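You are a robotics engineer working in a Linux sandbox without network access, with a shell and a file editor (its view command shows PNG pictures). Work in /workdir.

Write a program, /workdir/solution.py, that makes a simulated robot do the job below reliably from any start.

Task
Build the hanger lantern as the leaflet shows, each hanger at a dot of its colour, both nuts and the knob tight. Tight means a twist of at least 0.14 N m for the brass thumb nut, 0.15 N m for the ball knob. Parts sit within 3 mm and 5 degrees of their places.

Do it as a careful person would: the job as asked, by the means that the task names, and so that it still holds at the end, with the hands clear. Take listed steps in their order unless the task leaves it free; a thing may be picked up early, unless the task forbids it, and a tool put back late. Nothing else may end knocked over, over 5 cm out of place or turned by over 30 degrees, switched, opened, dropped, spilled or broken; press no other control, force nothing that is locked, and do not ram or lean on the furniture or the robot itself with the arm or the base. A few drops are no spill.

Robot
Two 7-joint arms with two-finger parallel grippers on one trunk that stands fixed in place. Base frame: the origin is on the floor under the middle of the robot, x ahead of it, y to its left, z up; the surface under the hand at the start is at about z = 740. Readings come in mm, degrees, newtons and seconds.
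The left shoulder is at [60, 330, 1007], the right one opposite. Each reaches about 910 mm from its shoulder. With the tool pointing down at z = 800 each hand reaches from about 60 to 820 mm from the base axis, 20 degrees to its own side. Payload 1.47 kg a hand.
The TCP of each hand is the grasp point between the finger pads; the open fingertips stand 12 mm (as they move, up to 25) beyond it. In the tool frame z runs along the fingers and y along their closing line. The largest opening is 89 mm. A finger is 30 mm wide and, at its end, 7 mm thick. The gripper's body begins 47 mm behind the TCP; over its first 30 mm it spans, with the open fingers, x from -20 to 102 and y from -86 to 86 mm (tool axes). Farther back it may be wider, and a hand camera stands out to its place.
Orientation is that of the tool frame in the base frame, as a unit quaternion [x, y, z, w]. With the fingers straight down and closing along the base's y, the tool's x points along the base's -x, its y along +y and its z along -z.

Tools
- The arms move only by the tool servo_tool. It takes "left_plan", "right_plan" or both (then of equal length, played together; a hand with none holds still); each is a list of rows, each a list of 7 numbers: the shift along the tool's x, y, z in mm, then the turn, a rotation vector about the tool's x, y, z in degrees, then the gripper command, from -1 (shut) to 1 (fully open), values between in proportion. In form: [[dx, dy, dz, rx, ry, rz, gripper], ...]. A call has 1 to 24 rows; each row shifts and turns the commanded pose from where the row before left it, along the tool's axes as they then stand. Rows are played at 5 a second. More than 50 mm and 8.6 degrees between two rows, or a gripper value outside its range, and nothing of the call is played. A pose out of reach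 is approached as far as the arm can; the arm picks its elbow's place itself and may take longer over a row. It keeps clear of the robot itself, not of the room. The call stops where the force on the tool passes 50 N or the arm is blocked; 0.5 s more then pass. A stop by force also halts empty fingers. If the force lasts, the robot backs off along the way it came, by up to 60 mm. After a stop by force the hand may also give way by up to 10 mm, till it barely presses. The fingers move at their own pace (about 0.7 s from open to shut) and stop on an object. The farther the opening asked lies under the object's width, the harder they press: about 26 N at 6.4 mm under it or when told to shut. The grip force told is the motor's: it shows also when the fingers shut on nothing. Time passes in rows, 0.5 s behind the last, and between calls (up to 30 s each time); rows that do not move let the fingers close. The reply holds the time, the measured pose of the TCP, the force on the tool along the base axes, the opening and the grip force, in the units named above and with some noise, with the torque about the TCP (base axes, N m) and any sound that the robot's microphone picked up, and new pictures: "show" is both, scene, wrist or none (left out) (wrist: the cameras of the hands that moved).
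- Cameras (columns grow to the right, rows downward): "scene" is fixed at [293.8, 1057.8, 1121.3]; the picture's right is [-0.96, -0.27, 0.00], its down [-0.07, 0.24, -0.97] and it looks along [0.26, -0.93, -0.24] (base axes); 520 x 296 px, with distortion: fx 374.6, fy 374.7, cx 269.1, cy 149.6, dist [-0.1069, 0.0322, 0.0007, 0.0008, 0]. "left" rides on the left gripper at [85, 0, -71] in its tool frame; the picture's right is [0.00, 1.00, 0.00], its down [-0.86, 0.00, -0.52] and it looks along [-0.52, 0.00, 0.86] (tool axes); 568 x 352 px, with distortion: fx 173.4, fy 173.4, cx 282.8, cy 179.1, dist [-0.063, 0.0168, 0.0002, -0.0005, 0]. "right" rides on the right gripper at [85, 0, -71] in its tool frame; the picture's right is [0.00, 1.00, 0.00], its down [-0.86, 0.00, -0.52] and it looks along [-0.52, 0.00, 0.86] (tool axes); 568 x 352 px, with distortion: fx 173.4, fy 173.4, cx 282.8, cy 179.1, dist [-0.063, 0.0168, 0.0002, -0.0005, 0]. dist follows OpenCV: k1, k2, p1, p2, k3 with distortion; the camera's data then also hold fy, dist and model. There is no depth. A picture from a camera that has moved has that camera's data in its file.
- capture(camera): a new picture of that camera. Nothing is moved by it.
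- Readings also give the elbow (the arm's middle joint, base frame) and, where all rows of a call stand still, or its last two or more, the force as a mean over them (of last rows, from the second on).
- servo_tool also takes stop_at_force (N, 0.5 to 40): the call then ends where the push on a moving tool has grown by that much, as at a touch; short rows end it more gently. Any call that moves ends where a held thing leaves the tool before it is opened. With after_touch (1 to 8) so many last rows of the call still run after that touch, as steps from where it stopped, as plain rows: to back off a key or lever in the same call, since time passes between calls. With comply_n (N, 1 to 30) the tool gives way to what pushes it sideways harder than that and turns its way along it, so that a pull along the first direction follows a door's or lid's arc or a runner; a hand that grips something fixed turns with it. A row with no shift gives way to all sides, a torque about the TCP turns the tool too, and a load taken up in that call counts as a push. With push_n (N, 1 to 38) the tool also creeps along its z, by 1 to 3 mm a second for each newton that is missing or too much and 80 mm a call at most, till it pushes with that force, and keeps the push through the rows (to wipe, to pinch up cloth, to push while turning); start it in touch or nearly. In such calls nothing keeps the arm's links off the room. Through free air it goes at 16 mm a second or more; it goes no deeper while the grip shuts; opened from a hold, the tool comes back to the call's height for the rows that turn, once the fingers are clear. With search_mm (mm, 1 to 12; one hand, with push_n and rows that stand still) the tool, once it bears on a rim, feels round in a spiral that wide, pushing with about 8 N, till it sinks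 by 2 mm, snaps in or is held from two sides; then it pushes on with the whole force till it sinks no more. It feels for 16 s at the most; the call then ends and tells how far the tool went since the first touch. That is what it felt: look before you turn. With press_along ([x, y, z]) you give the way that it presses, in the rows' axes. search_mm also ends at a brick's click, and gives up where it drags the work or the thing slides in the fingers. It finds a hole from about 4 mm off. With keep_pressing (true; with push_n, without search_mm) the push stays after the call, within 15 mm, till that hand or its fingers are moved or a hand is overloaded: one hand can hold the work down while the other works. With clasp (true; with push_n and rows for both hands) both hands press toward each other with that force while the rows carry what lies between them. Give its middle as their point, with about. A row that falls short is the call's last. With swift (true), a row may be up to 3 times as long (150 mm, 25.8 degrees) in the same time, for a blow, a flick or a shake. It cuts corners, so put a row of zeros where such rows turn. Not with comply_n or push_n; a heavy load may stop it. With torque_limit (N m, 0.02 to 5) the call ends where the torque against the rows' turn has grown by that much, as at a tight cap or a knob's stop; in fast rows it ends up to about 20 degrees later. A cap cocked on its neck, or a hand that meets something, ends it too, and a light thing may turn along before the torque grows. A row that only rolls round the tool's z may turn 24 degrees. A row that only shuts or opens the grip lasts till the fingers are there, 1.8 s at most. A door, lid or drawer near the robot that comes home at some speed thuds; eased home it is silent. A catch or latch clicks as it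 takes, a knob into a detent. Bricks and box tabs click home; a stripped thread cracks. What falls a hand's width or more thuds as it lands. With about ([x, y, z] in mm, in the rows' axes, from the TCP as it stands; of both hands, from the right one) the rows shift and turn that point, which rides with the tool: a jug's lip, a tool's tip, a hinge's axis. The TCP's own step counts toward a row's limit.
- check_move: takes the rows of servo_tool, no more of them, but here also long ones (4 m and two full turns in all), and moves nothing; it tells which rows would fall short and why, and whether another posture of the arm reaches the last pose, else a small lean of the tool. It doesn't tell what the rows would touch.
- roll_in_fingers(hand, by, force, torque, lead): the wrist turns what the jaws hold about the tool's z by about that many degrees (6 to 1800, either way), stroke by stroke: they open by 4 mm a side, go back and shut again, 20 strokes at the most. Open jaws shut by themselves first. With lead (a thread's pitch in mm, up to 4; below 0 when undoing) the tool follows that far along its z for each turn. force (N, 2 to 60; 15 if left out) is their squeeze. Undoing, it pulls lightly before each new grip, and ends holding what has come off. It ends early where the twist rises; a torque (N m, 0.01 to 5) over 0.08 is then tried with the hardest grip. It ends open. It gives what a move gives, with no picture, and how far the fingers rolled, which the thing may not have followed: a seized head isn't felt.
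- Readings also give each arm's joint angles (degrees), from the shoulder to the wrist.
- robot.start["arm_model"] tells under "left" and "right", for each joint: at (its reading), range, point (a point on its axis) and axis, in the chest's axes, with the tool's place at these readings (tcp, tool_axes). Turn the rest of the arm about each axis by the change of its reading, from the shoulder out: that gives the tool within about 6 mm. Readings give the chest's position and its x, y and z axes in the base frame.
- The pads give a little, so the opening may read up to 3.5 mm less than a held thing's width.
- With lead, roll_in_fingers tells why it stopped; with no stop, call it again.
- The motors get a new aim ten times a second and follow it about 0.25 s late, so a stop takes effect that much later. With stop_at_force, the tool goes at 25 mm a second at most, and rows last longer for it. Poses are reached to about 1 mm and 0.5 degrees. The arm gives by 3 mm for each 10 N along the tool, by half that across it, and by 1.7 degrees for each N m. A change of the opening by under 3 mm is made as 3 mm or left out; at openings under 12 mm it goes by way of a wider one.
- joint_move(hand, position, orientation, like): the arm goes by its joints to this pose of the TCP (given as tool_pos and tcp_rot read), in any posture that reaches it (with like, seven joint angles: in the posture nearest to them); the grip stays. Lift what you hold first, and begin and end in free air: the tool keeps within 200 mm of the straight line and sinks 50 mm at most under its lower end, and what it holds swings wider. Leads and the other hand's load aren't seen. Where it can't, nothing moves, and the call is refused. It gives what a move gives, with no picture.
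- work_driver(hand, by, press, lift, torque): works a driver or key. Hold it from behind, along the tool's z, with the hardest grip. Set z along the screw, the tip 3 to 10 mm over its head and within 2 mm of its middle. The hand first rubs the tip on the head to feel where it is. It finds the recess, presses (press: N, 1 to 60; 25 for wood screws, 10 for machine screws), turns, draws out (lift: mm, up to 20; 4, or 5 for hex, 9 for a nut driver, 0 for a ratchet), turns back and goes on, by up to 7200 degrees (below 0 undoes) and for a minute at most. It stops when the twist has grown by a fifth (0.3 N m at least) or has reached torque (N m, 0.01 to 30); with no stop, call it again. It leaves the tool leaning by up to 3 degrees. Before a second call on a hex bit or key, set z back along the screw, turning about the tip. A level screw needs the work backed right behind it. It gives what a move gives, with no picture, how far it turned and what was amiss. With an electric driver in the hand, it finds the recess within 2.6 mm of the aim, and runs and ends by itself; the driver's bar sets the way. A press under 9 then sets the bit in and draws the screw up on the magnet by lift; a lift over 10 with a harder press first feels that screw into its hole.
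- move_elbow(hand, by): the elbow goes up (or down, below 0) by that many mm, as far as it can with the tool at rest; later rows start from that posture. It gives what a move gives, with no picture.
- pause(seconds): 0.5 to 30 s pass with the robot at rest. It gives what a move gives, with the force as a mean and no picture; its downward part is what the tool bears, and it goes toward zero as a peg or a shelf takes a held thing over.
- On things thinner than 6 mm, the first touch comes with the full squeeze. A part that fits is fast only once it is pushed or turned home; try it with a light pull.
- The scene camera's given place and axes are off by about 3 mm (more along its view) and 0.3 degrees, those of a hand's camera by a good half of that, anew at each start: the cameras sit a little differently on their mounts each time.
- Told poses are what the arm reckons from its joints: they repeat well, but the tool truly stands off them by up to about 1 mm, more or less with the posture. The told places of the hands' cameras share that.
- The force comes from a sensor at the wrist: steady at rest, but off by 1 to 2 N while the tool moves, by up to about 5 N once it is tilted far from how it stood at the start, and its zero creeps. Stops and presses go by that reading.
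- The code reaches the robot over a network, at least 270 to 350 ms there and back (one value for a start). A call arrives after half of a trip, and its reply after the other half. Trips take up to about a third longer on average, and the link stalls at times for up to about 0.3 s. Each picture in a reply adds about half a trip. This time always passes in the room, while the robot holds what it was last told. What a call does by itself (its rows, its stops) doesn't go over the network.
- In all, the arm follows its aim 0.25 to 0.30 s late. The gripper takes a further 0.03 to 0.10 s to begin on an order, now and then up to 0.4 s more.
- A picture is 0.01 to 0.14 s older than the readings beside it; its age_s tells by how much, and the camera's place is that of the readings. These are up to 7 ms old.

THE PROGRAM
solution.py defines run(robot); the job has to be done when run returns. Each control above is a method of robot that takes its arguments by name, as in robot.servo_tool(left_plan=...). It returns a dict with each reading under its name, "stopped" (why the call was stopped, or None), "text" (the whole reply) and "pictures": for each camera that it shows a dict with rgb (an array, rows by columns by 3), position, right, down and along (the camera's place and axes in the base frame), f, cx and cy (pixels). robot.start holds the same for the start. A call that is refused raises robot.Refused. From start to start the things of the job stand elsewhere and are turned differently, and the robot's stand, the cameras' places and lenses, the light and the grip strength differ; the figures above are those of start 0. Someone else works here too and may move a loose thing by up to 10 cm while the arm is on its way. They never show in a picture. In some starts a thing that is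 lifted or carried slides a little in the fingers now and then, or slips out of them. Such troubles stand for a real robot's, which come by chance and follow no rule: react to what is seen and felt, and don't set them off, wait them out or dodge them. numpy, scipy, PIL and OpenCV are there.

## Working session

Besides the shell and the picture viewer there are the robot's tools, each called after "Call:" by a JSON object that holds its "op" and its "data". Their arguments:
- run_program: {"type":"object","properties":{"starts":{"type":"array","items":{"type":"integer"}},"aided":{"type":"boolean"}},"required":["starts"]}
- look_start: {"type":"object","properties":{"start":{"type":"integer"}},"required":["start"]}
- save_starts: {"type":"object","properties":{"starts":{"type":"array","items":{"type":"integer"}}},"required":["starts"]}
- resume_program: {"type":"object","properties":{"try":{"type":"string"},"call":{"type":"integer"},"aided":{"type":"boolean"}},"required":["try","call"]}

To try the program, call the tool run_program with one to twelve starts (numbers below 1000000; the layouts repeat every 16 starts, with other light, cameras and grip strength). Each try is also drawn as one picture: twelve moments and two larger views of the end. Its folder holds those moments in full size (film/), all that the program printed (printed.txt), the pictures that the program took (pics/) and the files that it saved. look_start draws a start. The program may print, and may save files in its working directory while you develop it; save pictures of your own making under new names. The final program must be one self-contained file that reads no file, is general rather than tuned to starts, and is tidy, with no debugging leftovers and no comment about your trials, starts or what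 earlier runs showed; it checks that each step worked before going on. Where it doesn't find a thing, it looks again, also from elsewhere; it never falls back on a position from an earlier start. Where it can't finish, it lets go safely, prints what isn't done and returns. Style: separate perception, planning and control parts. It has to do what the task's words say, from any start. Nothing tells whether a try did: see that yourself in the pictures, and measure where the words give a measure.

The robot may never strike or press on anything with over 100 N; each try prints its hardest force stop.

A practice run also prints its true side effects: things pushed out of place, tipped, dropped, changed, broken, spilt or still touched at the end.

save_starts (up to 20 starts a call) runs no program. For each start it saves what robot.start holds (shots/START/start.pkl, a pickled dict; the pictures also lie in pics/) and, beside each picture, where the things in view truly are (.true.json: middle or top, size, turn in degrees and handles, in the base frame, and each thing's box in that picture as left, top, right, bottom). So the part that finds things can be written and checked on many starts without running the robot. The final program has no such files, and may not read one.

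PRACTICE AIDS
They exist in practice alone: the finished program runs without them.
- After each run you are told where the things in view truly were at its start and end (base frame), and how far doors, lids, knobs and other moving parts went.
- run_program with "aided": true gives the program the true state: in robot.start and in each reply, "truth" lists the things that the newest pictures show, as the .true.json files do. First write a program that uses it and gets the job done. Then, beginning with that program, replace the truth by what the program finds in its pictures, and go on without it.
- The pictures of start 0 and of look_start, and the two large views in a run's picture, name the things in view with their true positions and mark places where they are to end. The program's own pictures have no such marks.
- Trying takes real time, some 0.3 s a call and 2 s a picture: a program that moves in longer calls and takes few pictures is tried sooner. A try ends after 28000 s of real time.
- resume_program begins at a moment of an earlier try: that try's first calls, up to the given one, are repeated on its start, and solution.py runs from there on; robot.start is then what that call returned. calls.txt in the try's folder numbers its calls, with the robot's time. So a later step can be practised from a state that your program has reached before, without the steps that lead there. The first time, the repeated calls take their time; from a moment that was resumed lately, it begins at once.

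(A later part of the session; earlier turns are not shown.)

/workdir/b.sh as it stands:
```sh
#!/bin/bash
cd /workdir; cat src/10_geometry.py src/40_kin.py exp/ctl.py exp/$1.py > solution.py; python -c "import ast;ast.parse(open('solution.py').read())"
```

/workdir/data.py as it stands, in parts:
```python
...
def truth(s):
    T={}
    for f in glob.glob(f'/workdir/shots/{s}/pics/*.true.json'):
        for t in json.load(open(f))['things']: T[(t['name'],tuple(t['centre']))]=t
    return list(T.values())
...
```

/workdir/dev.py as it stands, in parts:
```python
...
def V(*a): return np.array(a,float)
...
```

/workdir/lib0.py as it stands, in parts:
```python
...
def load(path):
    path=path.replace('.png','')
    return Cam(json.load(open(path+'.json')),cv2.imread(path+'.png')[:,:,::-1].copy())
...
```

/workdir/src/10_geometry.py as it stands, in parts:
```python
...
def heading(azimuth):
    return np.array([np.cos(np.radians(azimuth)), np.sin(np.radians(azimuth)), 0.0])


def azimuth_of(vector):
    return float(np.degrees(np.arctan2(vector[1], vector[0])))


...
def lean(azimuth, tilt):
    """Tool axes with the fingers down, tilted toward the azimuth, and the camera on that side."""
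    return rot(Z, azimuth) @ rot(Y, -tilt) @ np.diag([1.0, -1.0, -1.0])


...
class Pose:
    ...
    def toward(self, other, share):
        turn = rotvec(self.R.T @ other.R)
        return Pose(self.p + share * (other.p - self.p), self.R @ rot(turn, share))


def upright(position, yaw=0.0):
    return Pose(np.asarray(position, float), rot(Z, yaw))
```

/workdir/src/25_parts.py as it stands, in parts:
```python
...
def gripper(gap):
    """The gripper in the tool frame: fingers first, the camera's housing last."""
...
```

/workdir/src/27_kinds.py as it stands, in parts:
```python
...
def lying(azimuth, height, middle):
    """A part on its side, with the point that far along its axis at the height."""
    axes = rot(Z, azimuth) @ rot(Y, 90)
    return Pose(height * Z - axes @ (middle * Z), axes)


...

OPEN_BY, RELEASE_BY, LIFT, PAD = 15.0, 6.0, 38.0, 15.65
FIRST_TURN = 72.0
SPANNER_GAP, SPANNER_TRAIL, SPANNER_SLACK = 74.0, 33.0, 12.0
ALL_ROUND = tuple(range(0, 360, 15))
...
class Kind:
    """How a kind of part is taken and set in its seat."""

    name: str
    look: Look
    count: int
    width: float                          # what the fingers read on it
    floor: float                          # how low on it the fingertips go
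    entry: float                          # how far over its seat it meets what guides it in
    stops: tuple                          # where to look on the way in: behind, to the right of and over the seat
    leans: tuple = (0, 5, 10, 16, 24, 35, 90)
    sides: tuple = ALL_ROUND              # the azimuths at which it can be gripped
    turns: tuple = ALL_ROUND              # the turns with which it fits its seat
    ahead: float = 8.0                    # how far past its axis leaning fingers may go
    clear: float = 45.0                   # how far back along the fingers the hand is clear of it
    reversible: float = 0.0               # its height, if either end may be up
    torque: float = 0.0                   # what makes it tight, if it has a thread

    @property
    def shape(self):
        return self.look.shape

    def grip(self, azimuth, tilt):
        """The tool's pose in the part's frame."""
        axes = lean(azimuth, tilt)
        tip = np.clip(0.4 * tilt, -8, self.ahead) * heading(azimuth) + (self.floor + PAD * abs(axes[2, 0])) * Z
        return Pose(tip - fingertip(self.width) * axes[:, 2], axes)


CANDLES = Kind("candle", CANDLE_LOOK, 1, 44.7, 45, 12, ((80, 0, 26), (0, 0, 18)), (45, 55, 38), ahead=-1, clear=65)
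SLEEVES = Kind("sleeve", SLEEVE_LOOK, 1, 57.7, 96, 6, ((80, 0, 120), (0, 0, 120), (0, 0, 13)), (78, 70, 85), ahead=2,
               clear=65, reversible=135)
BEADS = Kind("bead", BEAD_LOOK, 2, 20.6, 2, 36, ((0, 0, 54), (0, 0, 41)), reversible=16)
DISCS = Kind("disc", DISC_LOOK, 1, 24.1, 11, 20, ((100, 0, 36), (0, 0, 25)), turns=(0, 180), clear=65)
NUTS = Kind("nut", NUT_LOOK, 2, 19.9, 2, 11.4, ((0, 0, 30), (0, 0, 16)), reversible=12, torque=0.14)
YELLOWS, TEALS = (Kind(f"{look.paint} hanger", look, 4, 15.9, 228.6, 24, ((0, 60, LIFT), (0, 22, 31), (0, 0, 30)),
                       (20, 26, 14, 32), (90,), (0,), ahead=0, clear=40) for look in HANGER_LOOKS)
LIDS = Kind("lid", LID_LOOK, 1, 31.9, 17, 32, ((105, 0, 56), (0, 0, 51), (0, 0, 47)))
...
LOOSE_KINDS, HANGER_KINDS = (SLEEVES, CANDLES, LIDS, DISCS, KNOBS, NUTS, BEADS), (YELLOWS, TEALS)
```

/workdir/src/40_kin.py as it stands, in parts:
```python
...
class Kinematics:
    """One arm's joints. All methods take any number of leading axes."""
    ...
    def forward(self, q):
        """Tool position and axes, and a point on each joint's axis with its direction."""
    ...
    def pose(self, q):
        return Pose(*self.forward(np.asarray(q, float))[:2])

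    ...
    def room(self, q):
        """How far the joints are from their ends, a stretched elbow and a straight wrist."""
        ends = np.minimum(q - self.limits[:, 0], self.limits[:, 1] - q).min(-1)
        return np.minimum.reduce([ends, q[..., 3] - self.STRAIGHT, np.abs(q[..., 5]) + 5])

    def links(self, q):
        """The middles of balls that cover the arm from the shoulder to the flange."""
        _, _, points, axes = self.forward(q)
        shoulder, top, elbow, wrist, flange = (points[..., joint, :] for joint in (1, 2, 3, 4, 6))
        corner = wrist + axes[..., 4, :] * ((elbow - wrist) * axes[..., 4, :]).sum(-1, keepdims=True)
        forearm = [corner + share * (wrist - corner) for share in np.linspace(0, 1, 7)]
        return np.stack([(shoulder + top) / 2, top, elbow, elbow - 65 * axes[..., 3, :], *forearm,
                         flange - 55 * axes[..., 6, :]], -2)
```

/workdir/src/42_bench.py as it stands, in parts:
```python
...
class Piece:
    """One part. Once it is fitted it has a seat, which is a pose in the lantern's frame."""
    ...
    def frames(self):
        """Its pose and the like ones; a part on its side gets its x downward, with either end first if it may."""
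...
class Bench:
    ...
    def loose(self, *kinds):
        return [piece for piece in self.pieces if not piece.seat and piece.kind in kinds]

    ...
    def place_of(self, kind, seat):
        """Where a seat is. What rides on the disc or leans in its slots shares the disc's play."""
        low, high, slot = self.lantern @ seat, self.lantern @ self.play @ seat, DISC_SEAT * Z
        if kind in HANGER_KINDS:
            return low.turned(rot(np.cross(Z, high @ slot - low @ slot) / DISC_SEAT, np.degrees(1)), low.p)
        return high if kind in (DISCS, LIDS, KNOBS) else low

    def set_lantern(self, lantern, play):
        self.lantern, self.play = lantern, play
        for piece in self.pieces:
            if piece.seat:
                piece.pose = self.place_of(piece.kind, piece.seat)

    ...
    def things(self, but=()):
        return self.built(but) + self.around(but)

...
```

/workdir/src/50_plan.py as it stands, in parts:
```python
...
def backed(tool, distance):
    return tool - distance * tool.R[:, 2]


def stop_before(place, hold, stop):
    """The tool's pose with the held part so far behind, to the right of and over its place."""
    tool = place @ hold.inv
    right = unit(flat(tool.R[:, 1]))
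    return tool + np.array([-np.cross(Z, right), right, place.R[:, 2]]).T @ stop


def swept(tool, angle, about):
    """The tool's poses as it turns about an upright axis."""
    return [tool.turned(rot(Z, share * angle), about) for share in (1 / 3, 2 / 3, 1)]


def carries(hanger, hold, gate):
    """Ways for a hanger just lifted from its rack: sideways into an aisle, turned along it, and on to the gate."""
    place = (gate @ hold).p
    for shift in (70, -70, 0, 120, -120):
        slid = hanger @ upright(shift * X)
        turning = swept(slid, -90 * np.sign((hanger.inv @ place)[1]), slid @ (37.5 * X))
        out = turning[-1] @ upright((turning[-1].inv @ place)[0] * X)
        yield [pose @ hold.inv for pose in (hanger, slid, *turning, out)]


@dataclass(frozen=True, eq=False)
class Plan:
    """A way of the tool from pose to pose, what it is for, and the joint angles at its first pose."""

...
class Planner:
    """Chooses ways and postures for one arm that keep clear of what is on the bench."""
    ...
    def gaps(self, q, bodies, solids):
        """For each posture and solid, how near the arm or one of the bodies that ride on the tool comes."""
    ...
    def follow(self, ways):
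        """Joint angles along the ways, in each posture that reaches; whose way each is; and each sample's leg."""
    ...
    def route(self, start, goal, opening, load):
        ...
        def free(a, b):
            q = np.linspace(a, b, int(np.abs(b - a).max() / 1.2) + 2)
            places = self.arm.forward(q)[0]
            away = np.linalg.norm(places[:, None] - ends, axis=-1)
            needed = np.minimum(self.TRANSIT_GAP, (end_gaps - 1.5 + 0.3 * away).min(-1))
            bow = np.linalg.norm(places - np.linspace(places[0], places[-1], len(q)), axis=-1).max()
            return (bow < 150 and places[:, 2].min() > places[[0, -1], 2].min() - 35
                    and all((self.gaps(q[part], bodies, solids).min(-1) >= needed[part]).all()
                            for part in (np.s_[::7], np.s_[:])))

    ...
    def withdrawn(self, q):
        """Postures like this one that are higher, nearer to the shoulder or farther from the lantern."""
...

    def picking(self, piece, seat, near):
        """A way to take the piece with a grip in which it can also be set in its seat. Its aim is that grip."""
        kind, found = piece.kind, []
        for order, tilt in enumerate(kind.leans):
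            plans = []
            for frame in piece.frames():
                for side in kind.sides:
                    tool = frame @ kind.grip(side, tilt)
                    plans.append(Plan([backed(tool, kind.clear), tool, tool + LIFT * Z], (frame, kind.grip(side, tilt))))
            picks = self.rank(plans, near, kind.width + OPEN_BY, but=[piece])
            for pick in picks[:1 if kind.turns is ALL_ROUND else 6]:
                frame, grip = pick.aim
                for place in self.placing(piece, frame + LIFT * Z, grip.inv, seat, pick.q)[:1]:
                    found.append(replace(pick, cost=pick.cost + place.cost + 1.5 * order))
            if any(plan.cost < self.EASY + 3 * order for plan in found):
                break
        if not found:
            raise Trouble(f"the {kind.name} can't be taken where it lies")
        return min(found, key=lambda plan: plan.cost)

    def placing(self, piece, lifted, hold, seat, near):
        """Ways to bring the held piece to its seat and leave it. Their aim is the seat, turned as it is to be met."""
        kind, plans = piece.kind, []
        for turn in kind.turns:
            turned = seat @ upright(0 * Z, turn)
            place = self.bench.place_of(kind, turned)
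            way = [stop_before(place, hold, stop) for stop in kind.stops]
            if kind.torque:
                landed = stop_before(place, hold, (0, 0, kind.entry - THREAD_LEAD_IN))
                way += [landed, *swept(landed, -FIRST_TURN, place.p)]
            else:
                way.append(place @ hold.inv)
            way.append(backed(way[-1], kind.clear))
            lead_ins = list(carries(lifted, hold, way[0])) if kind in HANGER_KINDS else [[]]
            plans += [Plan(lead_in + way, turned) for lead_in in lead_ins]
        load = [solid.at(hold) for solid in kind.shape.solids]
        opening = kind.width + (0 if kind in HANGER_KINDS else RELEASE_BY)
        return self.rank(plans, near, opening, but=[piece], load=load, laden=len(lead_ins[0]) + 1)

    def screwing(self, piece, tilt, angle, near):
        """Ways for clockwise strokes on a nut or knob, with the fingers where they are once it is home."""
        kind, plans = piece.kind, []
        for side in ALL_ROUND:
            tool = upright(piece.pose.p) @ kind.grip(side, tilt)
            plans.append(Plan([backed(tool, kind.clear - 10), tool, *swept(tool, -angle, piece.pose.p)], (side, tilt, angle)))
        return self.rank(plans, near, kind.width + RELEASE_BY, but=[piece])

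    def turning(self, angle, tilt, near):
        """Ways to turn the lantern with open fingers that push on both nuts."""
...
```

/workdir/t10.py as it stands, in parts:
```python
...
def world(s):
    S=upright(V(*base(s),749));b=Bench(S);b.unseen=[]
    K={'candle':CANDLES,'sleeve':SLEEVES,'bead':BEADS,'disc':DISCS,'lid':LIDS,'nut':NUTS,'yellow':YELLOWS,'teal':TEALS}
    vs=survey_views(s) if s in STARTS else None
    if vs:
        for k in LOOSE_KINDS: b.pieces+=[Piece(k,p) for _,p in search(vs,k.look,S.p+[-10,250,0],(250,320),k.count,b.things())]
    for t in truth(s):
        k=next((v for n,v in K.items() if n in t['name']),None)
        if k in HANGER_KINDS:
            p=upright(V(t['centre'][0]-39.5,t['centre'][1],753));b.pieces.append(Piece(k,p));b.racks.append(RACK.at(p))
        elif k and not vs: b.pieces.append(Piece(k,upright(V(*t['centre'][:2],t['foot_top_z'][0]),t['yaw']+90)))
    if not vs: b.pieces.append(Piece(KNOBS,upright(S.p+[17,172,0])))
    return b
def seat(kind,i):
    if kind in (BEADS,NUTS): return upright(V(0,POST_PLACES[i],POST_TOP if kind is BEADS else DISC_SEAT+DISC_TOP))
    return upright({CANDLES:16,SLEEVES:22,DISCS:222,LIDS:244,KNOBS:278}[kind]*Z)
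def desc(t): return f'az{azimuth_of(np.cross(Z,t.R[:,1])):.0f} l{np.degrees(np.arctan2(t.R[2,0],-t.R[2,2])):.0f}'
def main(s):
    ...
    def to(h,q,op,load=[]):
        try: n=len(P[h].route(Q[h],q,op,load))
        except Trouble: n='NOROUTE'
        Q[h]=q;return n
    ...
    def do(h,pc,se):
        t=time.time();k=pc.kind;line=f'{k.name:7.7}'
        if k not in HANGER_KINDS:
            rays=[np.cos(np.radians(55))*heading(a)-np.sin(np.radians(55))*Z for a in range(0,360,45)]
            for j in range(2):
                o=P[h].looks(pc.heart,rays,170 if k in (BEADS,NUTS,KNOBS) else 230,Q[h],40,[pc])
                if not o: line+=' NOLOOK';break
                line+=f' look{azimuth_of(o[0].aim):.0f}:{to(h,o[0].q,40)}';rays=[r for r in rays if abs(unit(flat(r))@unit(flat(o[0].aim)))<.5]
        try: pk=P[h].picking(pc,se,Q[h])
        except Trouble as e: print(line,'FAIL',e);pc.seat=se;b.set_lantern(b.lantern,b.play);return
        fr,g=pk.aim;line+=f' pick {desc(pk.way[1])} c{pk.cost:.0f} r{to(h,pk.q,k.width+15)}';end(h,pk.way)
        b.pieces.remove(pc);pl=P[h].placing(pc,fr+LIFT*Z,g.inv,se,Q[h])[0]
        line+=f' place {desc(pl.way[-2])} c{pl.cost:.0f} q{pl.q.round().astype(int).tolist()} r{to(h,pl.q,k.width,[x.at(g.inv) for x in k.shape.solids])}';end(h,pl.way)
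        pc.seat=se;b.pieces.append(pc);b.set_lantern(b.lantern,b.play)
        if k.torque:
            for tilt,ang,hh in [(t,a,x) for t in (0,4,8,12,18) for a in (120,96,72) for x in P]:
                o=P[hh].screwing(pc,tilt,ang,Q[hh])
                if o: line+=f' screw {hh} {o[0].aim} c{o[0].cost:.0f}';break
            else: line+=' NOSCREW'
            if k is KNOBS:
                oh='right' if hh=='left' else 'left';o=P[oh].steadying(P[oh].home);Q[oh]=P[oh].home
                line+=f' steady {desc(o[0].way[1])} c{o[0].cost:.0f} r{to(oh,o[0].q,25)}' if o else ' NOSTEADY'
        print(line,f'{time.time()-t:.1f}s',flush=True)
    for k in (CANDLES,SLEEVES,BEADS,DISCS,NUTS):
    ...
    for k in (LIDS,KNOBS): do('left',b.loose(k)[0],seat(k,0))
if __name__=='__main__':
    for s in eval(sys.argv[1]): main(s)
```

```bash
cd /workdir && python - <<'E'
p='src/50_plan.py';s=open(p).read()
a=s.index("def carries(");b=s.index("@dataclass(frozen=True, eq=False)\nclass Plan")
s=s[:a]+'''def carries(hanger, hold, gate):
    """Ways for a hanger just lifted from its rack: round the corner into the aisle beside it, and along to the gate."""
    place, middle = hanger.inv @ (gate @ hold).p, upright(37.5 * X)
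    sense = np.sign(place[1])
    for side in (-1, 1):
        for straight, deep in ((25, 30), (35, 20), (45, 10)):
            start, end = upright(side * straight * X), upright(side * np.array([70, -sense * deep, 0]), -90 * sense)
            poses = [middle @ start.toward(end, share) @ middle.inv for share in (0, 1 / 3, 2 / 3, 1)]
            poses.append(poses[-1] + (place[1] - poses[-1].p[1] - 15 * sense) * Y)
            yield [hanger @ pose @ hold.inv for pose in (upright(0 * Z), *poses)]


'''+s[b:]
open(p,'w').write(s)
E
(python t10.py "(0,6,4)" > /tmp/a.txt &  python t10.py "(1,5,8)" > /tmp/b.txt; wait); cat /tmp/a.txt /tmp/b.txt | cut -c1-200
```

```text
===== 0 (567.0, 4.0)
candle  look135:1 look-135:1 pick az67 l55 c20 r2 place az0 l55 c14 q[49, 10, 0, 135, -100, 39, 137] r1 1.7s
sleeve  look-45:2 look45:1 FAIL the sleeve can't be taken where it lies
bead    look135:1 look45:1 pick az-143 l0 c9 r1 place az-150 l0 c4 q[36, 34, 0, 59, 0, 87, -114] r2 0.9s
bead    look135:2 look45:1 pick az-141 l0 c9 r1 place az-150 l0 c4 q[29, 21, 0, 79, 0, 81, -121] r2 1.1s
disc    look135:2 look-135:1 pick az-63 l0 c8 r2 place az-135 l0 c4 q[24, 35, 0, 55, 0, 89, -111] r2 1.1s
nut     look135:3 look-135:1 pick az-118 l0 c11 r2 place az-147 l0 c4 q[36, 34, 0, 58, 0, 88, -39] r3 screw left (330, 0, 120) c7 2.3s
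nut     look180:3 look90:1 pick az-46 l0 c7 r1 place az-117 l0 c2 q[29, 21, 0, 79, 0, 81, -16] r3 screw left (330, 0, 120) c6 2.0s
home 1
 turn 45 right l0 c7 r2 yellow  pick az90 l20 c10 rNOROUTE place az-22 l20 c6 q[3, 3, 0, 102, 21, 75, -93] r1 0.7s
 turn 90 right l0 c6 r2 yellow  FAIL the yellow hanger can't be taken where it lies
 turn 90 right l0 c6 r1 yellow  pick az90 l20 c9 rNOROUTE place az-23 l20 c6 q[-10, 5, 0, 100, 20, 80, -104] r1 1.0s
 turn 90 right l0 c6 r2 yellow  FAIL the yellow hanger can't be taken where it lies
 turn -45 right l0 c5 r1 teal ha pick az90 l20 c8 rNOROUTE place az-23 l20 c6 q[-4, 3, 0, 102, 20, 77, -99] r1 0.9s
 turn -90 right l0 c8 r2 teal ha pick az90 l26 c16 rNOROUTE place az-23 l26 c9 q[-9, -23, 0, 129, 26, 80, -105] r1 1.3s
 turn -90 right l0 c7 r2 teal ha pick az90 l20 c11 rNOROUTE place az-23 l20 c6 q[-16, 7, 0, 96, 19, 83, -110] r1 1.0s
 turn -90 right l0 c8 r2 teal ha pick az90 l26 c16 rNOROUTE place az-23 l26 c9 q[-26, -16, 0, 121, 23, 87, -120] r1 1.5s
home 1
lid     look135:1 look-135:1 pick az0 l0 c3 r1 place az-30 l0 c2 q[33, 4, 0, 92, 0, 84, 3] r2 2.0s
knob    look180:2 look-90:2 pick az-15 l10 c17 r2 place az-102 l10 c3 q[33, 17, 0, 77, -1, 76, 3] rNOROUTE screw left (300, 0, 120) c1 steady az112 l55 c7 r1 3.1s
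===== 6 (667.0, -46.0)
candle  look180:1 look90:1 pick az-120 l55 c22 r2 place az-0 l55 c16 q[58, 44, 0, 98, 91, -44, -50] rNOROUTE 2.0s
sleeve  look0:2 look-90:1 FAIL the sleeve can't be taken where it lies
bead    look135:1 look-135:1 pick az105 l16 c20 r1 place az-30 l16 c11 q[35, 54, 0, 29, -1, 81, 5] r2 1.4s
bead    look-90:2 look0:1 FAIL the bead can't be taken where it lies
disc    look135:1 look-135:1 pick az-60 l16 c12 r1 place az-60 l16 c3 q[24, 19, 0, 83, 10, 65, -39] r2 1.6s
nut     look180:2 look-90:1 FAIL the nut can't be taken where it lies
nut     look-90:1 look180:1 pick az90 l16 c19 r1 place az-72 l16 c7 q[31, 34, 0, 62, -9, 70, 33] r2 screw left (15, 8, 96) c20 2.5s
home 1
 turn 45 right l8 c11 r1 yellow  pick az90 l20 c9 rNOROUTE place az-22 l20 c6 q[-3, 24, 0, 73, 20, 84, -95] r1 0.7s
 turn 90 right l8 c9 r2 yellow  FAIL the yellow hanger can't be taken where it lies
 NOTURN yellow  pick az90 l20 c8 rNOROUTE place az-23 l20 c6 q[-14, 29, 0, 66, 19, 90, -104] r1 0.9s
 turn 90 right l8 c9 r2 yellow  FAIL the yellow hanger can't be taken where it lies
 turn -45 right l8 c12 r1 teal ha pick az90 l20 c11 rNOROUTE place az-23 l20 c6 q[-8, 26, 0, 71, 20, 87, -100] r1 0.7s
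 NOTURN teal ha pick az90 l26 c16 r2 place az-23 l26 c9 q[-14, -2, 0, 108, 26, 81, -109] r1 0.9s
 turn -90 right l8 c13 r2 teal ha pick az90 l20 c11 rNOROUTE place az-23 l20 c6 q[-19, 33, 0, 59, 19, 94, -108] r1 0.7s
 NOTURN teal ha pick az90 l26 c16 r2 place az-23 l26 c9 q[-26, 6, 0, 98, 23, 88, -119] r1 1.0s
home 1
lid     look0:1 look90:1 pick az-15 l16 c12 r1 place az-30 l16 c6 q[32, 13, 0, 85, -1, 66, 2] r2 1.6s
knob    look-135:3 look-45:1 pick az0 l24 c15 r1 place az-72 l24 c4 q[36, 37, 0, 52, -15, 72, 38] r2 screw right (45, 8, 72) c8 steady az-22 l70 c5 r2 3.3s
===== 4 (667.0, 104.0)
candle  look135:1 look-135:1 pick az-90 l55 c22 r1 place az-0 l55 c15 q[44, 27, 0, 134, 56, -43, -19] r2 1.8s
sleeve  look0:2 look-90:1 FAIL the sleeve can't be taken where it lies
bead    look180:1 look90:1 pick az-90 l5 c12 r1 place az-60 l5 c4 q[23, 41, 0, 49, 3, 87, -37] r2 0.9s
bead    look180:2 look90:1 pick az-105 l0 c9 r1 place az-120 l0 c3 q[17, 35, 0, 56, 0, 88, -103] r2 0.8s
disc    look135:2 look-135:1 pick az-60 l5 c7 r1 place az-60 l5 c2 q[13, 16, 0, 85, 4, 76, -48] r2 1.2s
nut     look180:2 look90:1 pick az-60 l5 c17 r1 place az-42 l5 c10 q[26, 43, 0, 44, -4, 90, 56] r3 screw left (330, 4, 96) c9 2.4s
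nut     look180:NOROUTE look90:1 pick az-90 l-0 c8 r1 place az-147 l0 c3 q[17, 35, 0, 56, 0, 88, -58] r2 screw left (330, 0, 120) c7 1.7s
home 1
 turn 45 left l8 c12 r1 yellow  pick az90 l20 c10 r1 place az-22 l20 c6 q[12, 27, 0, 71, 20, 79, -82] r1 0.5s
 NOTURN yellow  FAIL the yellow hanger can't be taken where it lies
 turn 90 left l12 c11 r1 yellow  pick az90 l20 c10 r2 place az-23 l20 c6 q[1, 24, 0, 74, 20, 82, -92] r1 0.5s
 NOTURN yellow  FAIL the yellow hanger can't be taken where it lies
 turn -45 left l8 c13 r1 teal ha pick az90 l20 c10 r2 place az-23 l20 c6 q[6, 25, 0, 73, 20, 80, -87] r1 0.5s
 NOTURN teal ha pick az90 l26 c16 r1 place az-23 l26 c9 q[6, -4, 0, 112, 27, 72, -93] r1 0.8s
 turn -90 left l12 c12 r1 teal ha pick az90 l20 c11 r2 place az-23 l20 c6 q[-4, 25, 0, 73, 20, 84, -97] r1 0.5s
 NOTURN teal ha pick az90 l26 c17 r1 place az-23 l26 c9 q[-8, -4, 0, 110, 26, 79, -105] r1 0.8s
home 2
lid     look0:1 look-90:1 pick az30 l6 c5 r1 place az-15 l5 c3 q[22, 9, 0, 87, -1, 79, 7] r2 1.5s
knob    look-135:2 look-45:1 pick az-105 l24 c20 r2 place az-87 l24 c5 q[21, 15, 0, 86, -3, 56, 7] r3 screw left (15, 4, 120) c9 steady az22 l70 c6 r3 3.0s
===== 1 (517.0, 4.0)
candle  look135:1 look-135:1 pick az45 l55 c20 r2 place az-0 l55 c13 q[56, 5, 0, 141, -96, 43, 138] r1 1.6s
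sleeve  look-45:2 look45:1 FAIL the sleeve can't be taken where it lies
bead    look135:1 look45:1 pick az-150 l-0 c8 r1 place az-165 l0 c4 q[39, 23, 0, 75, 0, 82, -126] r2 0.9s
bead    look135:3 look45:2 pick az-120 l0 c6 r1 place az-135 l0 c2 q[32, 11, 0, 92, 0, 77, -104] r2 1.2s
disc    look135:2 look-135:1 pick az-90 l0 c5 r1 place az-90 l0 c3 q[26, 6, 0, 97, 0, 77, -64] r2 1.0s
nut     look135:2 look-135:1 pick az75 l0 c8 r1 place az33 l0 c4 q[39, 23, 0, 75, 0, 82, 144] r2 screw left (330, 0, 120) c6 2.1s
nut     look-135:3 look-45:1 pick az120 l0 c6 r1 place az33 l0 c2 q[31, 11, 0, 92, 0, 77, 136] r2 screw left (330, 0, 120) c6 2.1s
home 1
 turn 45 right l0 c7 r2 yellow  pick az90 l20 c10 rNOROUTE place az-22 l20 c6 q[3, -7, 0, 113, 21, 73, -93] r1 0.9s
 turn 90 right l0 c6 r2 yellow  FAIL the yellow hanger can't be taken where it lies
 turn 90 right l0 c6 r1 yellow  pick az90 l20 c9 rNOROUTE place az-23 l20 c6 q[-11, -5, 0, 110, 20, 79, -106] r1 1.3s
 turn 90 right l0 c6 r2 yellow  FAIL the yellow hanger can't be taken where it lies
 turn -45 right l0 c5 r1 teal ha pick az90 l20 c8 rNOROUTE place az-23 l20 c6 q[-4, -7, 0, 112, 21, 76, -99] r1 1.2s
 turn -90 right l0 c8 r1 teal ha pick az90 l26 c16 rNOROUTE place az-23 l26 c9 q[-11, -33, 0, 136, 26, 83, -106] r1 1.5s
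 turn -90 right l0 c7 r2 teal ha pick az90 l20 c11 rNOROUTE place az-23 l20 c6 q[-18, -2, 0, 107, 19, 82, -112] r1 1.0s
 turn -90 right l0 c8 r1 teal ha pick az90 l26 c16 rNOROUTE place az-23 l26 c9 q[-30, -25, 0, 129, 22, 90, -123] r1 1.4s
home 1
lid     look180:1 look-90:1 pick az105 l0 c4 r1 place az60 l0 c2 q[46, 23, 0, 66, 0, 91, 106] r2 2.5s
knob    look-135:2 look135:2 pick az-105 l0 c7 r2 place az-177 l0 c3 q[36, 18, 0, 73, 0, 89, -70] r3 screw left (300, 0, 120) c2 steady az112 l55 c6 r1 2.4s
===== 5 (567.0, 54.0)
candle  look180:1 look90:1 pick az-120 l55 c22 r2 place az-0 l55 c16 q[62, 25, 0, 138, 74, -49, -20] rNOROUTE 1.9s
sleeve  look0:2 look-90:1 FAIL the sleeve can't be taken where it lies
bead    look-135:1 look-45:1 pick az120 l-0 c7 r1 place az105 l0 c3 q[32, 26, 0, 71, 0, 83, 137] r2 1.0s
bead    look180:2 look-90:1 FAIL the bead can't be taken where it lies
disc    look-45:1 look-135:1 pick az65 l4 c6 r1 place az0 l0 c3 q[34, 2, 0, 102, 0, 76, 34] r2 1.0s
nut     look180:2 look-90:1 pick az120 l0 c9 r1 place az33 l0 c3 q[32, 26, 0, 71, 0, 83, 137] r2 screw left (330, 0, 120) c6 2.0s
nut     look-135:3 look135:1 pick az-90 l-0 c9 r1 place az-147 l0 c3 q[24, 16, 0, 86, 0, 79, -51] r2 screw left (330, 0, 120) c7 1.9s
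home 1
 turn 45 right l0 c8 r1 yellow  pick az90 l20 c10 rNOROUTE place az-22 l20 c6 q[9, 4, 0, 102, 21, 73, -87] r1 0.8s
 turn 90 right l0 c6 r2 yellow  FAIL the yellow hanger can't be taken where it lies
 turn 90 right l0 c5 r1 yellow  pick az90 l20 c9 rNOROUTE place az-23 l20 c6 q[-4, 3, 0, 102, 20, 78, -99] r1 1.0s
 turn 90 right l0 c6 r2 yellow  FAIL the yellow hanger can't be taken where it lies
 turn -45 right l0 c5 r1 teal ha pick az90 l20 c9 rNOROUTE place az-23 l20 c6 q[2, 3, 0, 102, 21, 75, -93] r1 1.3s
 turn -90 right l0 c8 r2 teal ha pick az90 l26 c16 rNOROUTE place az-23 l26 c9 q[-1, -24, 0, 130, 27, 76, -98] r1 1.2s
 turn -90 right l0 c8 r2 teal ha pick az90 l20 c12 rNOROUTE place az-23 l20 c6 q[-11, 5, 0, 99, 20, 81, -105] r1 0.9s
 turn -90 right l0 c9 r2 teal ha pick az90 l26 c16 rNOROUTE place az-23 l26 c9 q[-19, -20, 0, 125, 25, 84, -113] r1 1.4s
home 1
lid     look135:1 look-135:1 pick az15 l0 c3 r1 place az-30 l0 c2 q[28, -1, 0, 98, 0, 83, -2] r2 1.9s
knob    look180:2 look-90:1 pick az90 l-0 c6 r1 place az3 l0 c3 q[29, 22, 0, 67, 0, 90, 104] r2 screw left (0, 0, 120) c0 steady az112 l55 c6 r1 1.9s
===== 8 (567.0, 104.0)
candle  look180:1 look90:1 pick az-120 l55 c23 r2 place az-0 l55 c16 q[56, 20, 0, 149, 64, -49, -12] r3 2.1s
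sleeve  look0:2 look-90:1 FAIL the sleeve can't be taken where it lies
bead    look180:1 look-90:1 pick az90 l-0 c7 r1 place az60 l0 c3 q[28, 20, 0, 80, 0, 80, 88] r2 1.0sTraceback (most recent call last):
  File "/workdir/t10.py", line 68, in <module>
    for s in eval(sys.argv[1]): main(s)
                                ~~~~^^^
  File "/workdir/t10.py", line 53, in main
    for i in range(k.count): do('left',b.loose(k)[0],seat(k,i))
                                       ~~~~~~~~~~^^^
IndexError: list index out of range
```

```bash
cd /workdir && python - <<'E'
p='src/27_kinds.py';s=open(p).read()
s=s.replace("OPEN_BY, RELEASE_BY, LIFT, PAD = 15.0, 6.0, 38.0, 15.65","OPEN_BY, LIFT, PAD = 15.0, 38.0, 15.65")
s=s.replace("    reversible: float = 0.0 ","    release: float = 6.0                  # how much the fingers open to let it go\n    reversible: float = 0.0 ")
s=s.replace("ahead=-1, clear=65)","ahead=-1,\n               clear=65, release=5)").replace("clear=65, reversible=135","clear=65, release=4, reversible=135").replace("ahead=0, clear=40)","ahead=0, clear=40, release=4.5)")
open(p,'w').write(s)
p='src/50_plan.py';s=open(p).read()
s=s.replace("        opening = kind.width + (0 if kind in HANGER_KINDS else RELEASE_BY)\n","        opening = kind.width + (0 if kind in HANGER_KINDS else kind.release)\n").replace("RELEASE_BY","kind.release")
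open(p,'w').write(s)
E
cat >> t10.py <<'E'
def spy(P,n=3):
    "print why rank() rejects"
    orig=P.rank
    def rank(plans,near,opening,but=(),load=(),laden=0,margin=1.2):
        r=orig(plans,near,opening,but,load,laden,margin)
        if not r:
            track,whose,legs=P.follow([p.way for p in plans]);room=P.arm.room(track).min(0,initial=25)
            ok=[i for i in range(len(whose)) if room[i]>3];sol=P.bench.things(but)+P.bench.room();res=[]
            for i in {whose[i]:i for i in sorted(ok,key=lambda i:room[i])}.values():
                G=P.gaps(track[:,i],gripper(opening),sol);w='grip'
                if load:
                    H=P.gaps(track[legs<=laden,i],load,sol)
                    if H.min()<G.min(): G=H;w='load'
                a,j=np.unravel_index(G.argmin(),G.shape);res.append((round(G.min(),1),w,int(legs[a]),desc(plans[whose[i]].way[1]),(sol[j].pose.p-P.bench.site.p).round().tolist(),sol[j].half.tolist()))
            print('   rejected',desc(plans[0].way[1]),'load' if load else '',len(plans),'reach',len(set(whose)),'room',len(ok),room.max(initial=-9).round(1),*sorted(res,reverse=True)[:n])
        return r
    P.rank=rank
def setup(s,h):
    st=pickle.load(open(f'shots/{s}/start.pkl','rb'));b=world(s);P=Planner(Kinematics(st,h),b);spy(P,1);return b,P
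def fitall(b,*kinds):
    for k in kinds:
        for i,pc in enumerate(b.loose(k)): pc.seat=seat(k,i)
    b.set_lantern(b.lantern,b.play)
E
sed -i "s/^if __name__=='__main__':/def go():/" t10.py; echo "if __name__=='__main__': go()" >> t10.py
cat > t11.py <<'E'
from t10 import *
b,P=setup(0,'right');fitall(b,CANDLES,SLEEVES,BEADS,DISCS,NUTS)
pc=min(b.loose(YELLOWS),key=lambda p:p.pose.p[0]-p.pose.p[1]);b.set_lantern(upright(b.site.p,135),b.play)
se=upright(HANGER_RADIUS*heading(-247.5)+4*Z,-247.5)
try: P.picking(pc,se,P.home)
except Trouble: pass
print('lying');b,P=setup(5,'left');fitall(b,CANDLES,SLEEVES);pc=[p for p in b.loose(BEADS) if p.pose.tilt>30][0];print(pc.pose.p-b.site.p,pc.pose.R[:,2])
try: P.picking(pc,seat(BEADS,1),P.home)
except Trouble: pass
print('nut6');b,P=setup(6,'left');fitall(b,CANDLES,SLEEVES,BEADS,DISCS)
try: P.picking(b.loose(NUTS)[0],seat(NUTS,0),P.home)
except Trouble: pass
print('turn4');b,P=setup(4,'left');fitall(b,CANDLES,SLEEVES,BEADS,DISCS,NUTS);P.turning(45,0,P.home)
E
python t11.py | cut -c1-200
```

```text
   rejected az90 l20 load 6 reach 6 room 12 25.0 (np.float64(0.1), 'grip', 9, 'az90 l20', [-33.0, -33.0, 237.0], [9.7, 9.7, 5.2])
   rejected az90 l26 load 6 reach 6 room 12 25.0 (np.float64(0.1), 'grip', 9, 'az90 l26', [-33.0, -33.0, 237.0], [9.7, 9.7, 5.2])
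   rejected az90 l14 load 6 reach 6 room 24 25.0 (np.float64(0.1), 'grip', 9, 'az90 l14', [-33.0, -33.0, 237.0], [9.7, 9.7, 5.2])
   rejected az90 l32 load 6 reach 6 room 12 25.0 (np.float64(0.1), 'grip', 9, 'az90 l32', [-33.0, -33.0, 237.0], [9.7, 9.7, 5.2])
lying
[-205.1   224.7    -3.24] [-0.5   0.87 -0.  ]
   rejected az120 l-90  48 reach 48 room 178 25.0 (np.float64(-18.6), 'grip', 1, 'az-60 l90', [238.0, 100.0, -40.0], [462.5, 800.0, 30.5])
   rejected az120 l-85  48 reach 48 room 184 25.0 (np.float64(-16.2), 'grip', 1, 'az120 l-85', [238.0, 100.0, -40.0], [462.5, 800.0, 30.5])
   rejected az120 l-80  48 reach 48 room 187 25.0 (np.float64(-11.7), 'grip', 1, 'az120 l-80', [238.0, 100.0, -40.0], [462.5, 800.0, 30.5])
   rejected az120 l-74  48 reach 48 room 160 25.0 (np.float64(-10.0), 'grip', 1, 'az120 l-74', [238.0, 100.0, -40.0], [462.5, 800.0, 30.5])
   rejected az120 l-66  48 reach 47 room 150 25.0 (np.float64(-8.4), 'grip', 1, 'az120 l-66', [238.0, 100.0, -40.0], [462.5, 800.0, 30.5])
   rejected az120 l-55  48 reach 43 room 147 25.0 (np.float64(-5.1), 'grip', 1, 'az120 l-55', [238.0, 100.0, -40.0], [462.5, 800.0, 30.5])
   rejected az120 l-0  48 reach 41 room 136 25.0 (np.float64(-3.1), 'grip', 1, 'az120 l-0', [-15.0, -5.0, -4.0], [175.0, 445.0, 4.5])
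nut6
   rejected az120 l0 load 24 reach 0 room 0 -9.0
   rejected az-75 l5 load 24 reach 0 room 0 -9.0
   rejected az-75 l10 load 24 reach 0 room 0 -9.0
   rejected az-60 l16 load 24 reach 0 room 0 -9.0
   rejected az-60 l24 load 24 reach 1 room 4 25.0 (np.float64(0.5), 'grip', 4, 'az0 l24', [0.0, 0.0, 272.0], [2.6, 2.6, 15.5])
   rejected az-60 l35 load 24 reach 3 room 11 25.0 (np.float64(-1.0), 'grip', 4, 'az15 l35', [0.0, 0.0, 272.0], [2.6, 2.6, 15.5])
   rejected az-0 l90  24 reach 12 room 36 25.0 (np.float64(-42.1), 'grip', 1, 'az30 l90', [-15.0, -5.0, -4.0], [175.0, 445.0, 4.5])
turn4
   rejected az-45 l0  2 reach 2 room 4 22.4 (np.float64(-1.3), 'grip', 3, 'az-45 l0', [0.0, 0.0, 272.0], [2.6, 2.6, 15.5])
```

```bash
cd /workdir && cat > t11.py <<'E'
from t10 import *
b,P=setup(4,'left');fitall(b,CANDLES,SLEEVES,BEADS,DISCS,NUTS)
o=P.follow
def f(w):
    t,wh,l=o(w);print(wh);print(t[0]);print(t[-1]);print(P.arm.links(t[5,0])-b.site.p);print([x.p-b.site.p for x in w[0]]);P.follow=o;return t,wh,l
P.follow=f
P.turning(45,0,P.home)
E
python t11.py | cut -c1-250
```

```text
[0 0 0 0 1 1]
[[ 20.44  41.57   0.    45.39   0.    93.04 -24.57]
 [ 20.44  41.57   0.    45.39   0.    93.04 -24.57]
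 [ 20.44  41.57   0.    45.39   0.    93.04 -24.57]
 [ 20.44  41.57   0.    45.39   0.    93.04 -24.57]
 [ 20.44  41.52   0.    45.47   0.    93.   155.43]
 [ 20.44  41.52   0.    45.47   0.    93.   155.43]]
[[  20.43   41.56    0.     45.41    0.     93.03   26.43]
 [  20.43   41.56    0.     45.41    0.     93.03   26.43]
 [  20.43   41.56    0.     45.41    0.     93.03   26.43]
 [  20.43   41.56    0.     45.41    0.     93.03   26.43]
 [  20.44   41.53    0.     45.45    0.     93.01 -153.56]
 [  20.44   41.53    0.     45.45    0.     93.01 -153.56]]
[[-521.57  194.34  372.64]
 [-436.34  162.58  487.49]
 [-397.77  148.27  454.89]
 [-420.47   87.36  454.89]
 [-390.5   145.55  532.02]
 [-337.26  125.72  526.31]
 [-284.03  105.89  520.59]
 [-230.8    86.06  514.87]
 [-177.57   66.23  509.15]
 [-124.33   46.4   503.43]
 [ -71.1    26.57  497.71]
 [   0.05    0.    345.74]]
[array([  0.  ,   0.  , 290.94]), array([  0.  ,   0.  , 250.94]), array([  0.  ,   0.  , 250.94]), array([  0.  ,   0.  , 250.94]), array([  0.  ,   0.  , 250.94]), array([  0.  ,   0.  , 250.94]), array([  0.  ,   0.  , 290.94])]
   rejected az-45 l0  2 reach 2 room 4 22.4 (np.float64(-1.3), 'grip', 3, 'az-45 l0', [0.0, 0.0, 272.0], [2.6, 2.6, 15.5])
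```

```bash
cd /workdir && python - <<'E'
p='src/40_kin.py';s=open(p).read()
s=s.replace("        _, _, points, axes = self.forward(q)\n        shoulder","        _, facing, points, axes = self.forward(q)\n        shoulder").replace("flange - 55 * axes[..., 6, :]","flange - 55 * facing[..., 2]")
open(p,'w').write(s)
p='src/27_kinds.py';s=open(p).read()
s=s.replace("    ahead: float = 8.0                    # how far past its axis leaning fingers may go","    aheads: tuple = (8,)                  # how far past its axis leaning fingers may go")
s=s.replace('''    def grip(self, azimuth, tilt):
        """The tool's pose in the part's frame."""
        axes = lean(azimuth, tilt)
        tip = np.clip(0.4 * tilt, -8, self.ahead)''','''    def grip(self, azimuth, tilt, ahead=8):
        """The tool's pose in the part's frame."""
        axes = lean(azimuth, tilt)
        tip = min(0.4 * tilt, ahead)''')
s=s.replace("ahead=-1,","aheads=(-1,),").replace("ahead=2,","aheads=(2,),").replace("ahead=0,","aheads=(7, -3),")
s=s.replace("((0, 0, 54), (0, 0, 41)), reversible=16)","((0, 0, 54), (0, 0, 41)), aheads=(7, 4), reversible=16)")
s=s.replace("FIRST_TURN = 72.0\n","")
open(p,'w').write(s)
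p='src/50_plan.py';s=open(p).read()
a=s.index("    def picking(");b=s.index("    def screwing(")
s=s[:a]+'''    def picking(self, piece, seat, near):
        """A way to take the piece in a grip with which it can also be set in its seat, or None.

        Its aim is the piece's pose and the tool's pose in that frame.
        """
        kind, found = piece.kind, []
        for order, tilt in enumerate(kind.leans):
            for ahead in {min(0.4 * tilt, ahead) for ahead in kind.aheads}:
                grips = [(frame, kind.grip(side, tilt, ahead)) for frame in piece.frames() for side in kind.sides]
                plans = [Plan([backed(frame @ grip, kind.clear), frame @ grip, frame @ grip + LIFT * Z], (frame, grip))
                         for frame, grip in grips]
                for pick in self.rank(plans, near, kind.width + OPEN_BY, but=[piece])[:2 if kind.turns is ALL_ROUND else 6]:
                    frame, grip = pick.aim
                    for place in self.placing(piece, frame + LIFT * Z, grip.inv, seat, pick.q)[:1]:
                        found.append(replace(pick, cost=pick.cost + place.cost + 2 * order))
            if any(plan.cost < self.EASY + 4 * order for plan in found):
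                break
        return min(found, key=lambda plan: plan.cost, default=None)

    def placing(self, piece, lifted, hold, seat, near):
        """Ways to bring the held piece to its seat and leave it there.

        Their aim is the seat, turned as it is to be met, and the turn that starts a threaded piece.
        """
        kind, plans = piece.kind, []
        for turn in kind.turns:
            turned = seat @ upright(0 * Z, turn)
            place = self.bench.place_of(kind, turned)
            way_in = [stop_before(place, hold, stop) for stop in kind.stops]
            landed = stop_before(place, hold, (0, 0, kind.rest))
            lead_ins = list(carries(lifted, hold, way_in[0])) if kind in HANGER_KINDS else [[]]
            for twist in (96, 40) if kind.torque else (0,):
                twisting = swept(landed, -twist, place.p)
                way = [*way_in, landed, *twisting, backed(twisting[-1], kind.clear)]
                plans += [Plan(lead_in + way, (turned, twist), 4.0 * (twist == 40)) for lead_in in lead_ins]
        load = [solid.at(hold) for solid in kind.shape.solids]
        return self.rank(plans, near, kind.width + kind.release, but=[piece], load=load, laden=len(lead_ins[0]) + 1)

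'''+s[b:]
open(p,'w').write(s)
p='src/27_kinds.py';s=open(p).read()
s=s.replace('''    def grip(self''','''    @property
    def rest(self):
        """How far over its seat it comes to rest when it is set down."""
        return self.entry - THREAD_LEAD_IN if self.torque else 0.0

    def grip(self''');open(p,'w').write(s)
p='t10.py';s=open(p).read()
s=s.replace('''        try: pk=P[h].picking(pc,se,Q[h])
        except Trouble as e: print(line,'FAIL',e);pc''','''        pk=P[h].picking(pc,se,Q[h])
        if not pk: print(line,'FAIL');pc''')
s=s.replace("    for t in truth(s):\n","    if vs: b.pieces=[p for p in b.pieces if p.kind is not BEADS]\n    for t in truth(s):\n")
s=s.replace("        elif k and not vs:","        elif k is BEADS and t['tilt']>30: b.pieces.append(Piece(k,lying(0,10.5,8)+V(*t['centre'][:2],740)))\n        elif k and (not vs or k is BEADS):")
s=s.replace(" q{pl.q.round().astype(int).tolist()}"," q{pl.q[3]:.0f},{pl.q[4]:.0f},{pl.q[5]:.0f}").replace("f' look{azimuth_of(o[0].aim):.0f}:{to(h,o[0].q,40)}'","f' {to(h,o[0].q,40)}'")
s=s.replace("print(line,f'{time.time()-t:.1f}s',flush=True)","print(line,flush=True)")
open(p,'w').write(s)
E
cat > t11.py <<'E'
from t10 import *
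b,P=setup(0,'right');fitall(b,CANDLES,SLEEVES,BEADS,DISCS,NUTS)
pc=min(b.loose(YELLOWS),key=lambda p:-p.pose.p[0]-p.pose.p[1]);b.set_lantern(upright(b.site.p,45),b.play)
se=upright(HANGER_RADIUS*heading(-157.5)+4*Z,-157.5)
pk=P.picking(pc,se,P.home);print(pk.q,P.home);q=pk.q
sol=b.things()+b.room();bod=gripper(31)
for x in (q,P.home):
    G=P.gaps(x[None],bod,sol)[0];print(G.min(),sol[G.argmin()].pose.p-b.site.p)
for a in [P.home,*P.withdrawn(q)]:
    G=P.gaps(np.linspace(a,q,12),bod,sol);print(G.min(1).round(0))
E
python t11.py | cut -c1-250; python t10.py "(6,)"
```

```text
[  0.81   2.84   0.   102.38  20.69  75.43 -94.52] [  9.97 -35.65   0.   124.21  -0.    81.44   0.  ]
30.0 [ 0.  0. 66.]
30.0 [ 0.  0. 66.]
[30. 30. 30. 30. 30. 30. 30. 30. 30. 30. 30. 30.]
[30. 30. 30. 30. 30. 30. 30. 30. 30. 30. 30. 30.]
[30. 30. 30. 30. 30. 30. 30. 30. 30. 30. 30. 30.]
[30. 30. 30. 30. 30. 30. 30. 30. 30. 30. 30. 30.]
[30. 30. 30. 30. 30. 30. 30. 30. 30. 30. 30. 30.]
[30. 30. 30. 30. 30. 30. 30. 30. 30. 30. 30. 30.]
[30. 30. 30. 30. 30. 30. 30. 30. 30. 30. 30. 30.]
[30. 30. 30. 30. 30. 30. 30. 30. 30. 30. 30. 30.]
[30. 30. 30. 30. 30. 30. 30. 30. 30. 30. 30. 30.]
[30. 30. 30. 30. 30. 30. 30. 30. 30. 30. 30. 30.]
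[30. 30. 30. 30. 30. 30. 30. 30. 30. 30. 30. 30.]
===== 6 (667.0, -46.0)
candle  1 1 pick az-120 l55 c22 r2 place az-0 l55 c16 q98,91,-44 rNOROUTE
sleeve  2 1 pick az-0 l78 c22 r2 place az0 l78 c17 q104,73,-61 r2
bead    3 1 FAIL
bead    2 2 pick az-155 l10 c15 r1 place az-45 l10 c4 q49,3,80 r2
disc    2 1 pick az-60 l16 c13 r1 place az-60 l16 c3 q83,10,65 r2
nut     2 1 pick az-60 l35 c39 r2 place az-25 l35 c17 q56,-32,66 r3 screw right (150, 0, 120) c12
nut     2 1 pick az-150 l16 c22 r1 place az-81 l16 c9 q55,-12,76 r2 screw left (15, 8, 96) c20
home 1
 turn 45 right l8 c11 r1 yellow  pick az90 l20 c9 rNOROUTE place az-22 l20 c6 q73,20,84 r1
 turn 90 right l8 c9 r2 yellow  FAIL
 NOTURN yellow  pick az90 l20 c8 rNOROUTE place az-23 l20 c6 q66,19,90 r1
 turn 90 right l8 c9 r2 yellow  FAIL
 turn -45 right l8 c12 r1 teal ha pick az90 l20 c11 rNOROUTE place az-23 l20 c6 q71,20,87 r1
 NOTURN teal ha pick az90 l26 c16 r2 place az-23 l26 c8 q108,25,82 r1
 turn -90 right l8 c13 r2 teal ha pick az90 l20 c11 rNOROUTE place az-23 l20 c6 q58,19,95 r1
 NOTURN teal ha pick az90 l26 c16 r2 place az-23 l26 c8 q98,23,89 r1
home 1
lid     1 1 pick az0 l16 c13 r1 place az-30 l16 c6 q85,-1,66 r2
knob    3 1 pick az15 l24 c20 r2 place az-40 l24 c7 q52,-15,72 r3 screw right (45, 8, 72) c8 steady az-22 l70 c5 r2
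```

```bash
cd /workdir && python - <<'E'
p='src/50_plan.py';s=open(p).read()
s=s.replace("(end_gaps - 1.5 + 0.3 * away).min(-1))","(end_gaps - 1.5 + 0.2 * np.maximum(away - 30, 0)).min(-1))")
open(p,'w').write(s)
E
cat > t11.py <<'E'
from t10 import *
b,P=setup(0,'right');fitall(b,CANDLES,SLEEVES,BEADS,DISCS,NUTS)
pc=min(b.loose(YELLOWS),key=lambda p:p.pose.p[0]-p.pose.p[1]);b.set_lantern(upright(b.site.p,135),b.play)
se=upright(HANGER_RADIUS*heading(-247.5)+4*Z,-247.5)
P.picking(pc,se,P.home)
print('lying');b,P=setup(6,'left');fitall(b,CANDLES,SLEEVES);pc=[p for p in b.loose(BEADS) if p.pose.tilt>30][0];print(pc.pose.p-b.site.p,pc.pose.R[:,2])
P.picking(pc,seat(BEADS,1),P.home)
print([t for t in truth(6) if 'bead' in t['name']])
E
python t11.py | cut -c1-200 | sed 's/np.float64//'
```

```text
   rejected az90 l20 load 6 reach 6 room 12 25.0 ((-2.0), 'grip', 12, 'az90 l20', [-33.0, -33.0, 237.0], [9.7, 9.7, 5.2])
   rejected az90 l20 load 6 reach 6 room 18 25.0 ((0.5), 'grip', 12, 'az90 l20', [-33.0, -33.0, 237.0], [9.7, 9.7, 5.2])
   rejected az90 l26 load 6 reach 6 room 12 25.0 ((-2.1), 'grip', 12, 'az90 l26', [-33.0, -33.0, 237.0], [9.7, 9.7, 5.2])
   rejected az90 l26 load 6 reach 6 room 12 25.0 ((0.3), 'grip', 12, 'az90 l26', [-33.0, -33.0, 237.0], [9.7, 9.7, 5.2])
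   rejected az90 l14 load 6 reach 6 room 24 25.0 ((-2.0), 'grip', 12, 'az90 l14', [-33.0, -33.0, 237.0], [9.7, 9.7, 5.2])
   rejected az90 l14 load 6 reach 6 room 24 25.0 ((-0.2), 'grip', 11, 'az90 l14', [-33.0, -33.0, 237.0], [9.7, 9.7, 5.2])
   rejected az90 l32 load 6 reach 6 room 12 25.0 ((-2.1), 'grip', 12, 'az90 l32', [-33.0, -33.0, 237.0], [9.7, 9.7, 5.2])
   rejected az90 l32 load 6 reach 6 room 12 25.0 ((0.2), 'grip', 12, 'az90 l32', [-33.0, -33.0, 237.0], [9.7, 9.7, 5.2])
lying
[177.  166.    1.5] [1. 0. 0.]
   rejected az-0 l-90  48 reach 24 room 62 19.4 ((-58.5), 'grip', 0, 'az180 l-90', [-15.0, -5.0, -4.0], [175.0, 445.0, 4.5])
   rejected az-0 l-85  48 reach 24 room 72 25.0 ((-40.5), 'grip', 1, 'az180 l-85', [-15.0, -5.0, -4.0], [175.0, 445.0, 4.5])
   rejected az-0 l-80  48 reach 24 room 83 25.0 ((-30.5), 'grip', 1, 'az180 l-80', [238.0, 100.0, -40.0], [462.5, 800.0, 30.5])
   rejected az-0 l-74  48 reach 24 room 62 25.0 ((-30.5), 'grip', 2, 'az180 l-74', [238.0, 100.0, -40.0], [462.5, 800.0, 30.5])
   rejected az-0 l-74  48 reach 24 room 62 25.0 ((-30.5), 'grip', 1, 'az180 l-74', [238.0, 100.0, -40.0], [462.5, 800.0, 30.5])
   rejected az-0 l-66  48 reach 24 room 69 25.0 ((-30.4), 'grip', 1, 'az180 l-66', [238.0, 100.0, -40.0], [462.5, 800.0, 30.5])
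   rejected az-0 l-66  48 reach 24 room 66 25.0 ((-30.4), 'grip', 2, 'az180 l-66', [238.0, 100.0, -40.0], [462.5, 800.0, 30.5])
   rejected az-0 l-55  48 reach 17 room 56 25.0 ((-27.2), 'grip', 1, 'az180 l-55', [238.0, 100.0, -40.0], [462.5, 800.0, 30.5])
   rejected az-0 l-55  48 reach 17 room 56 25.0 ((-29.8), 'grip', 1, 'az180 l-55', [238.0, 100.0, -40.0], [462.5, 800.0, 30.5])
   rejected az-0 l0  48 reach 0 room 0 -9.0
   rejected az-0 l0  48 reach 0 room 0 -9.0
[{'name': 'wooden bead', 'centre': [852.0, 120.0, 750.0], 'size': [21.0, 21.0, 16.0], 'yaw': -94.0, 'tilt': 90, 'foot_top_z': [738.0, 763.0], 'box': [298, 246, 303, 251]}, {'name': 'wooden bead', 'cen
```

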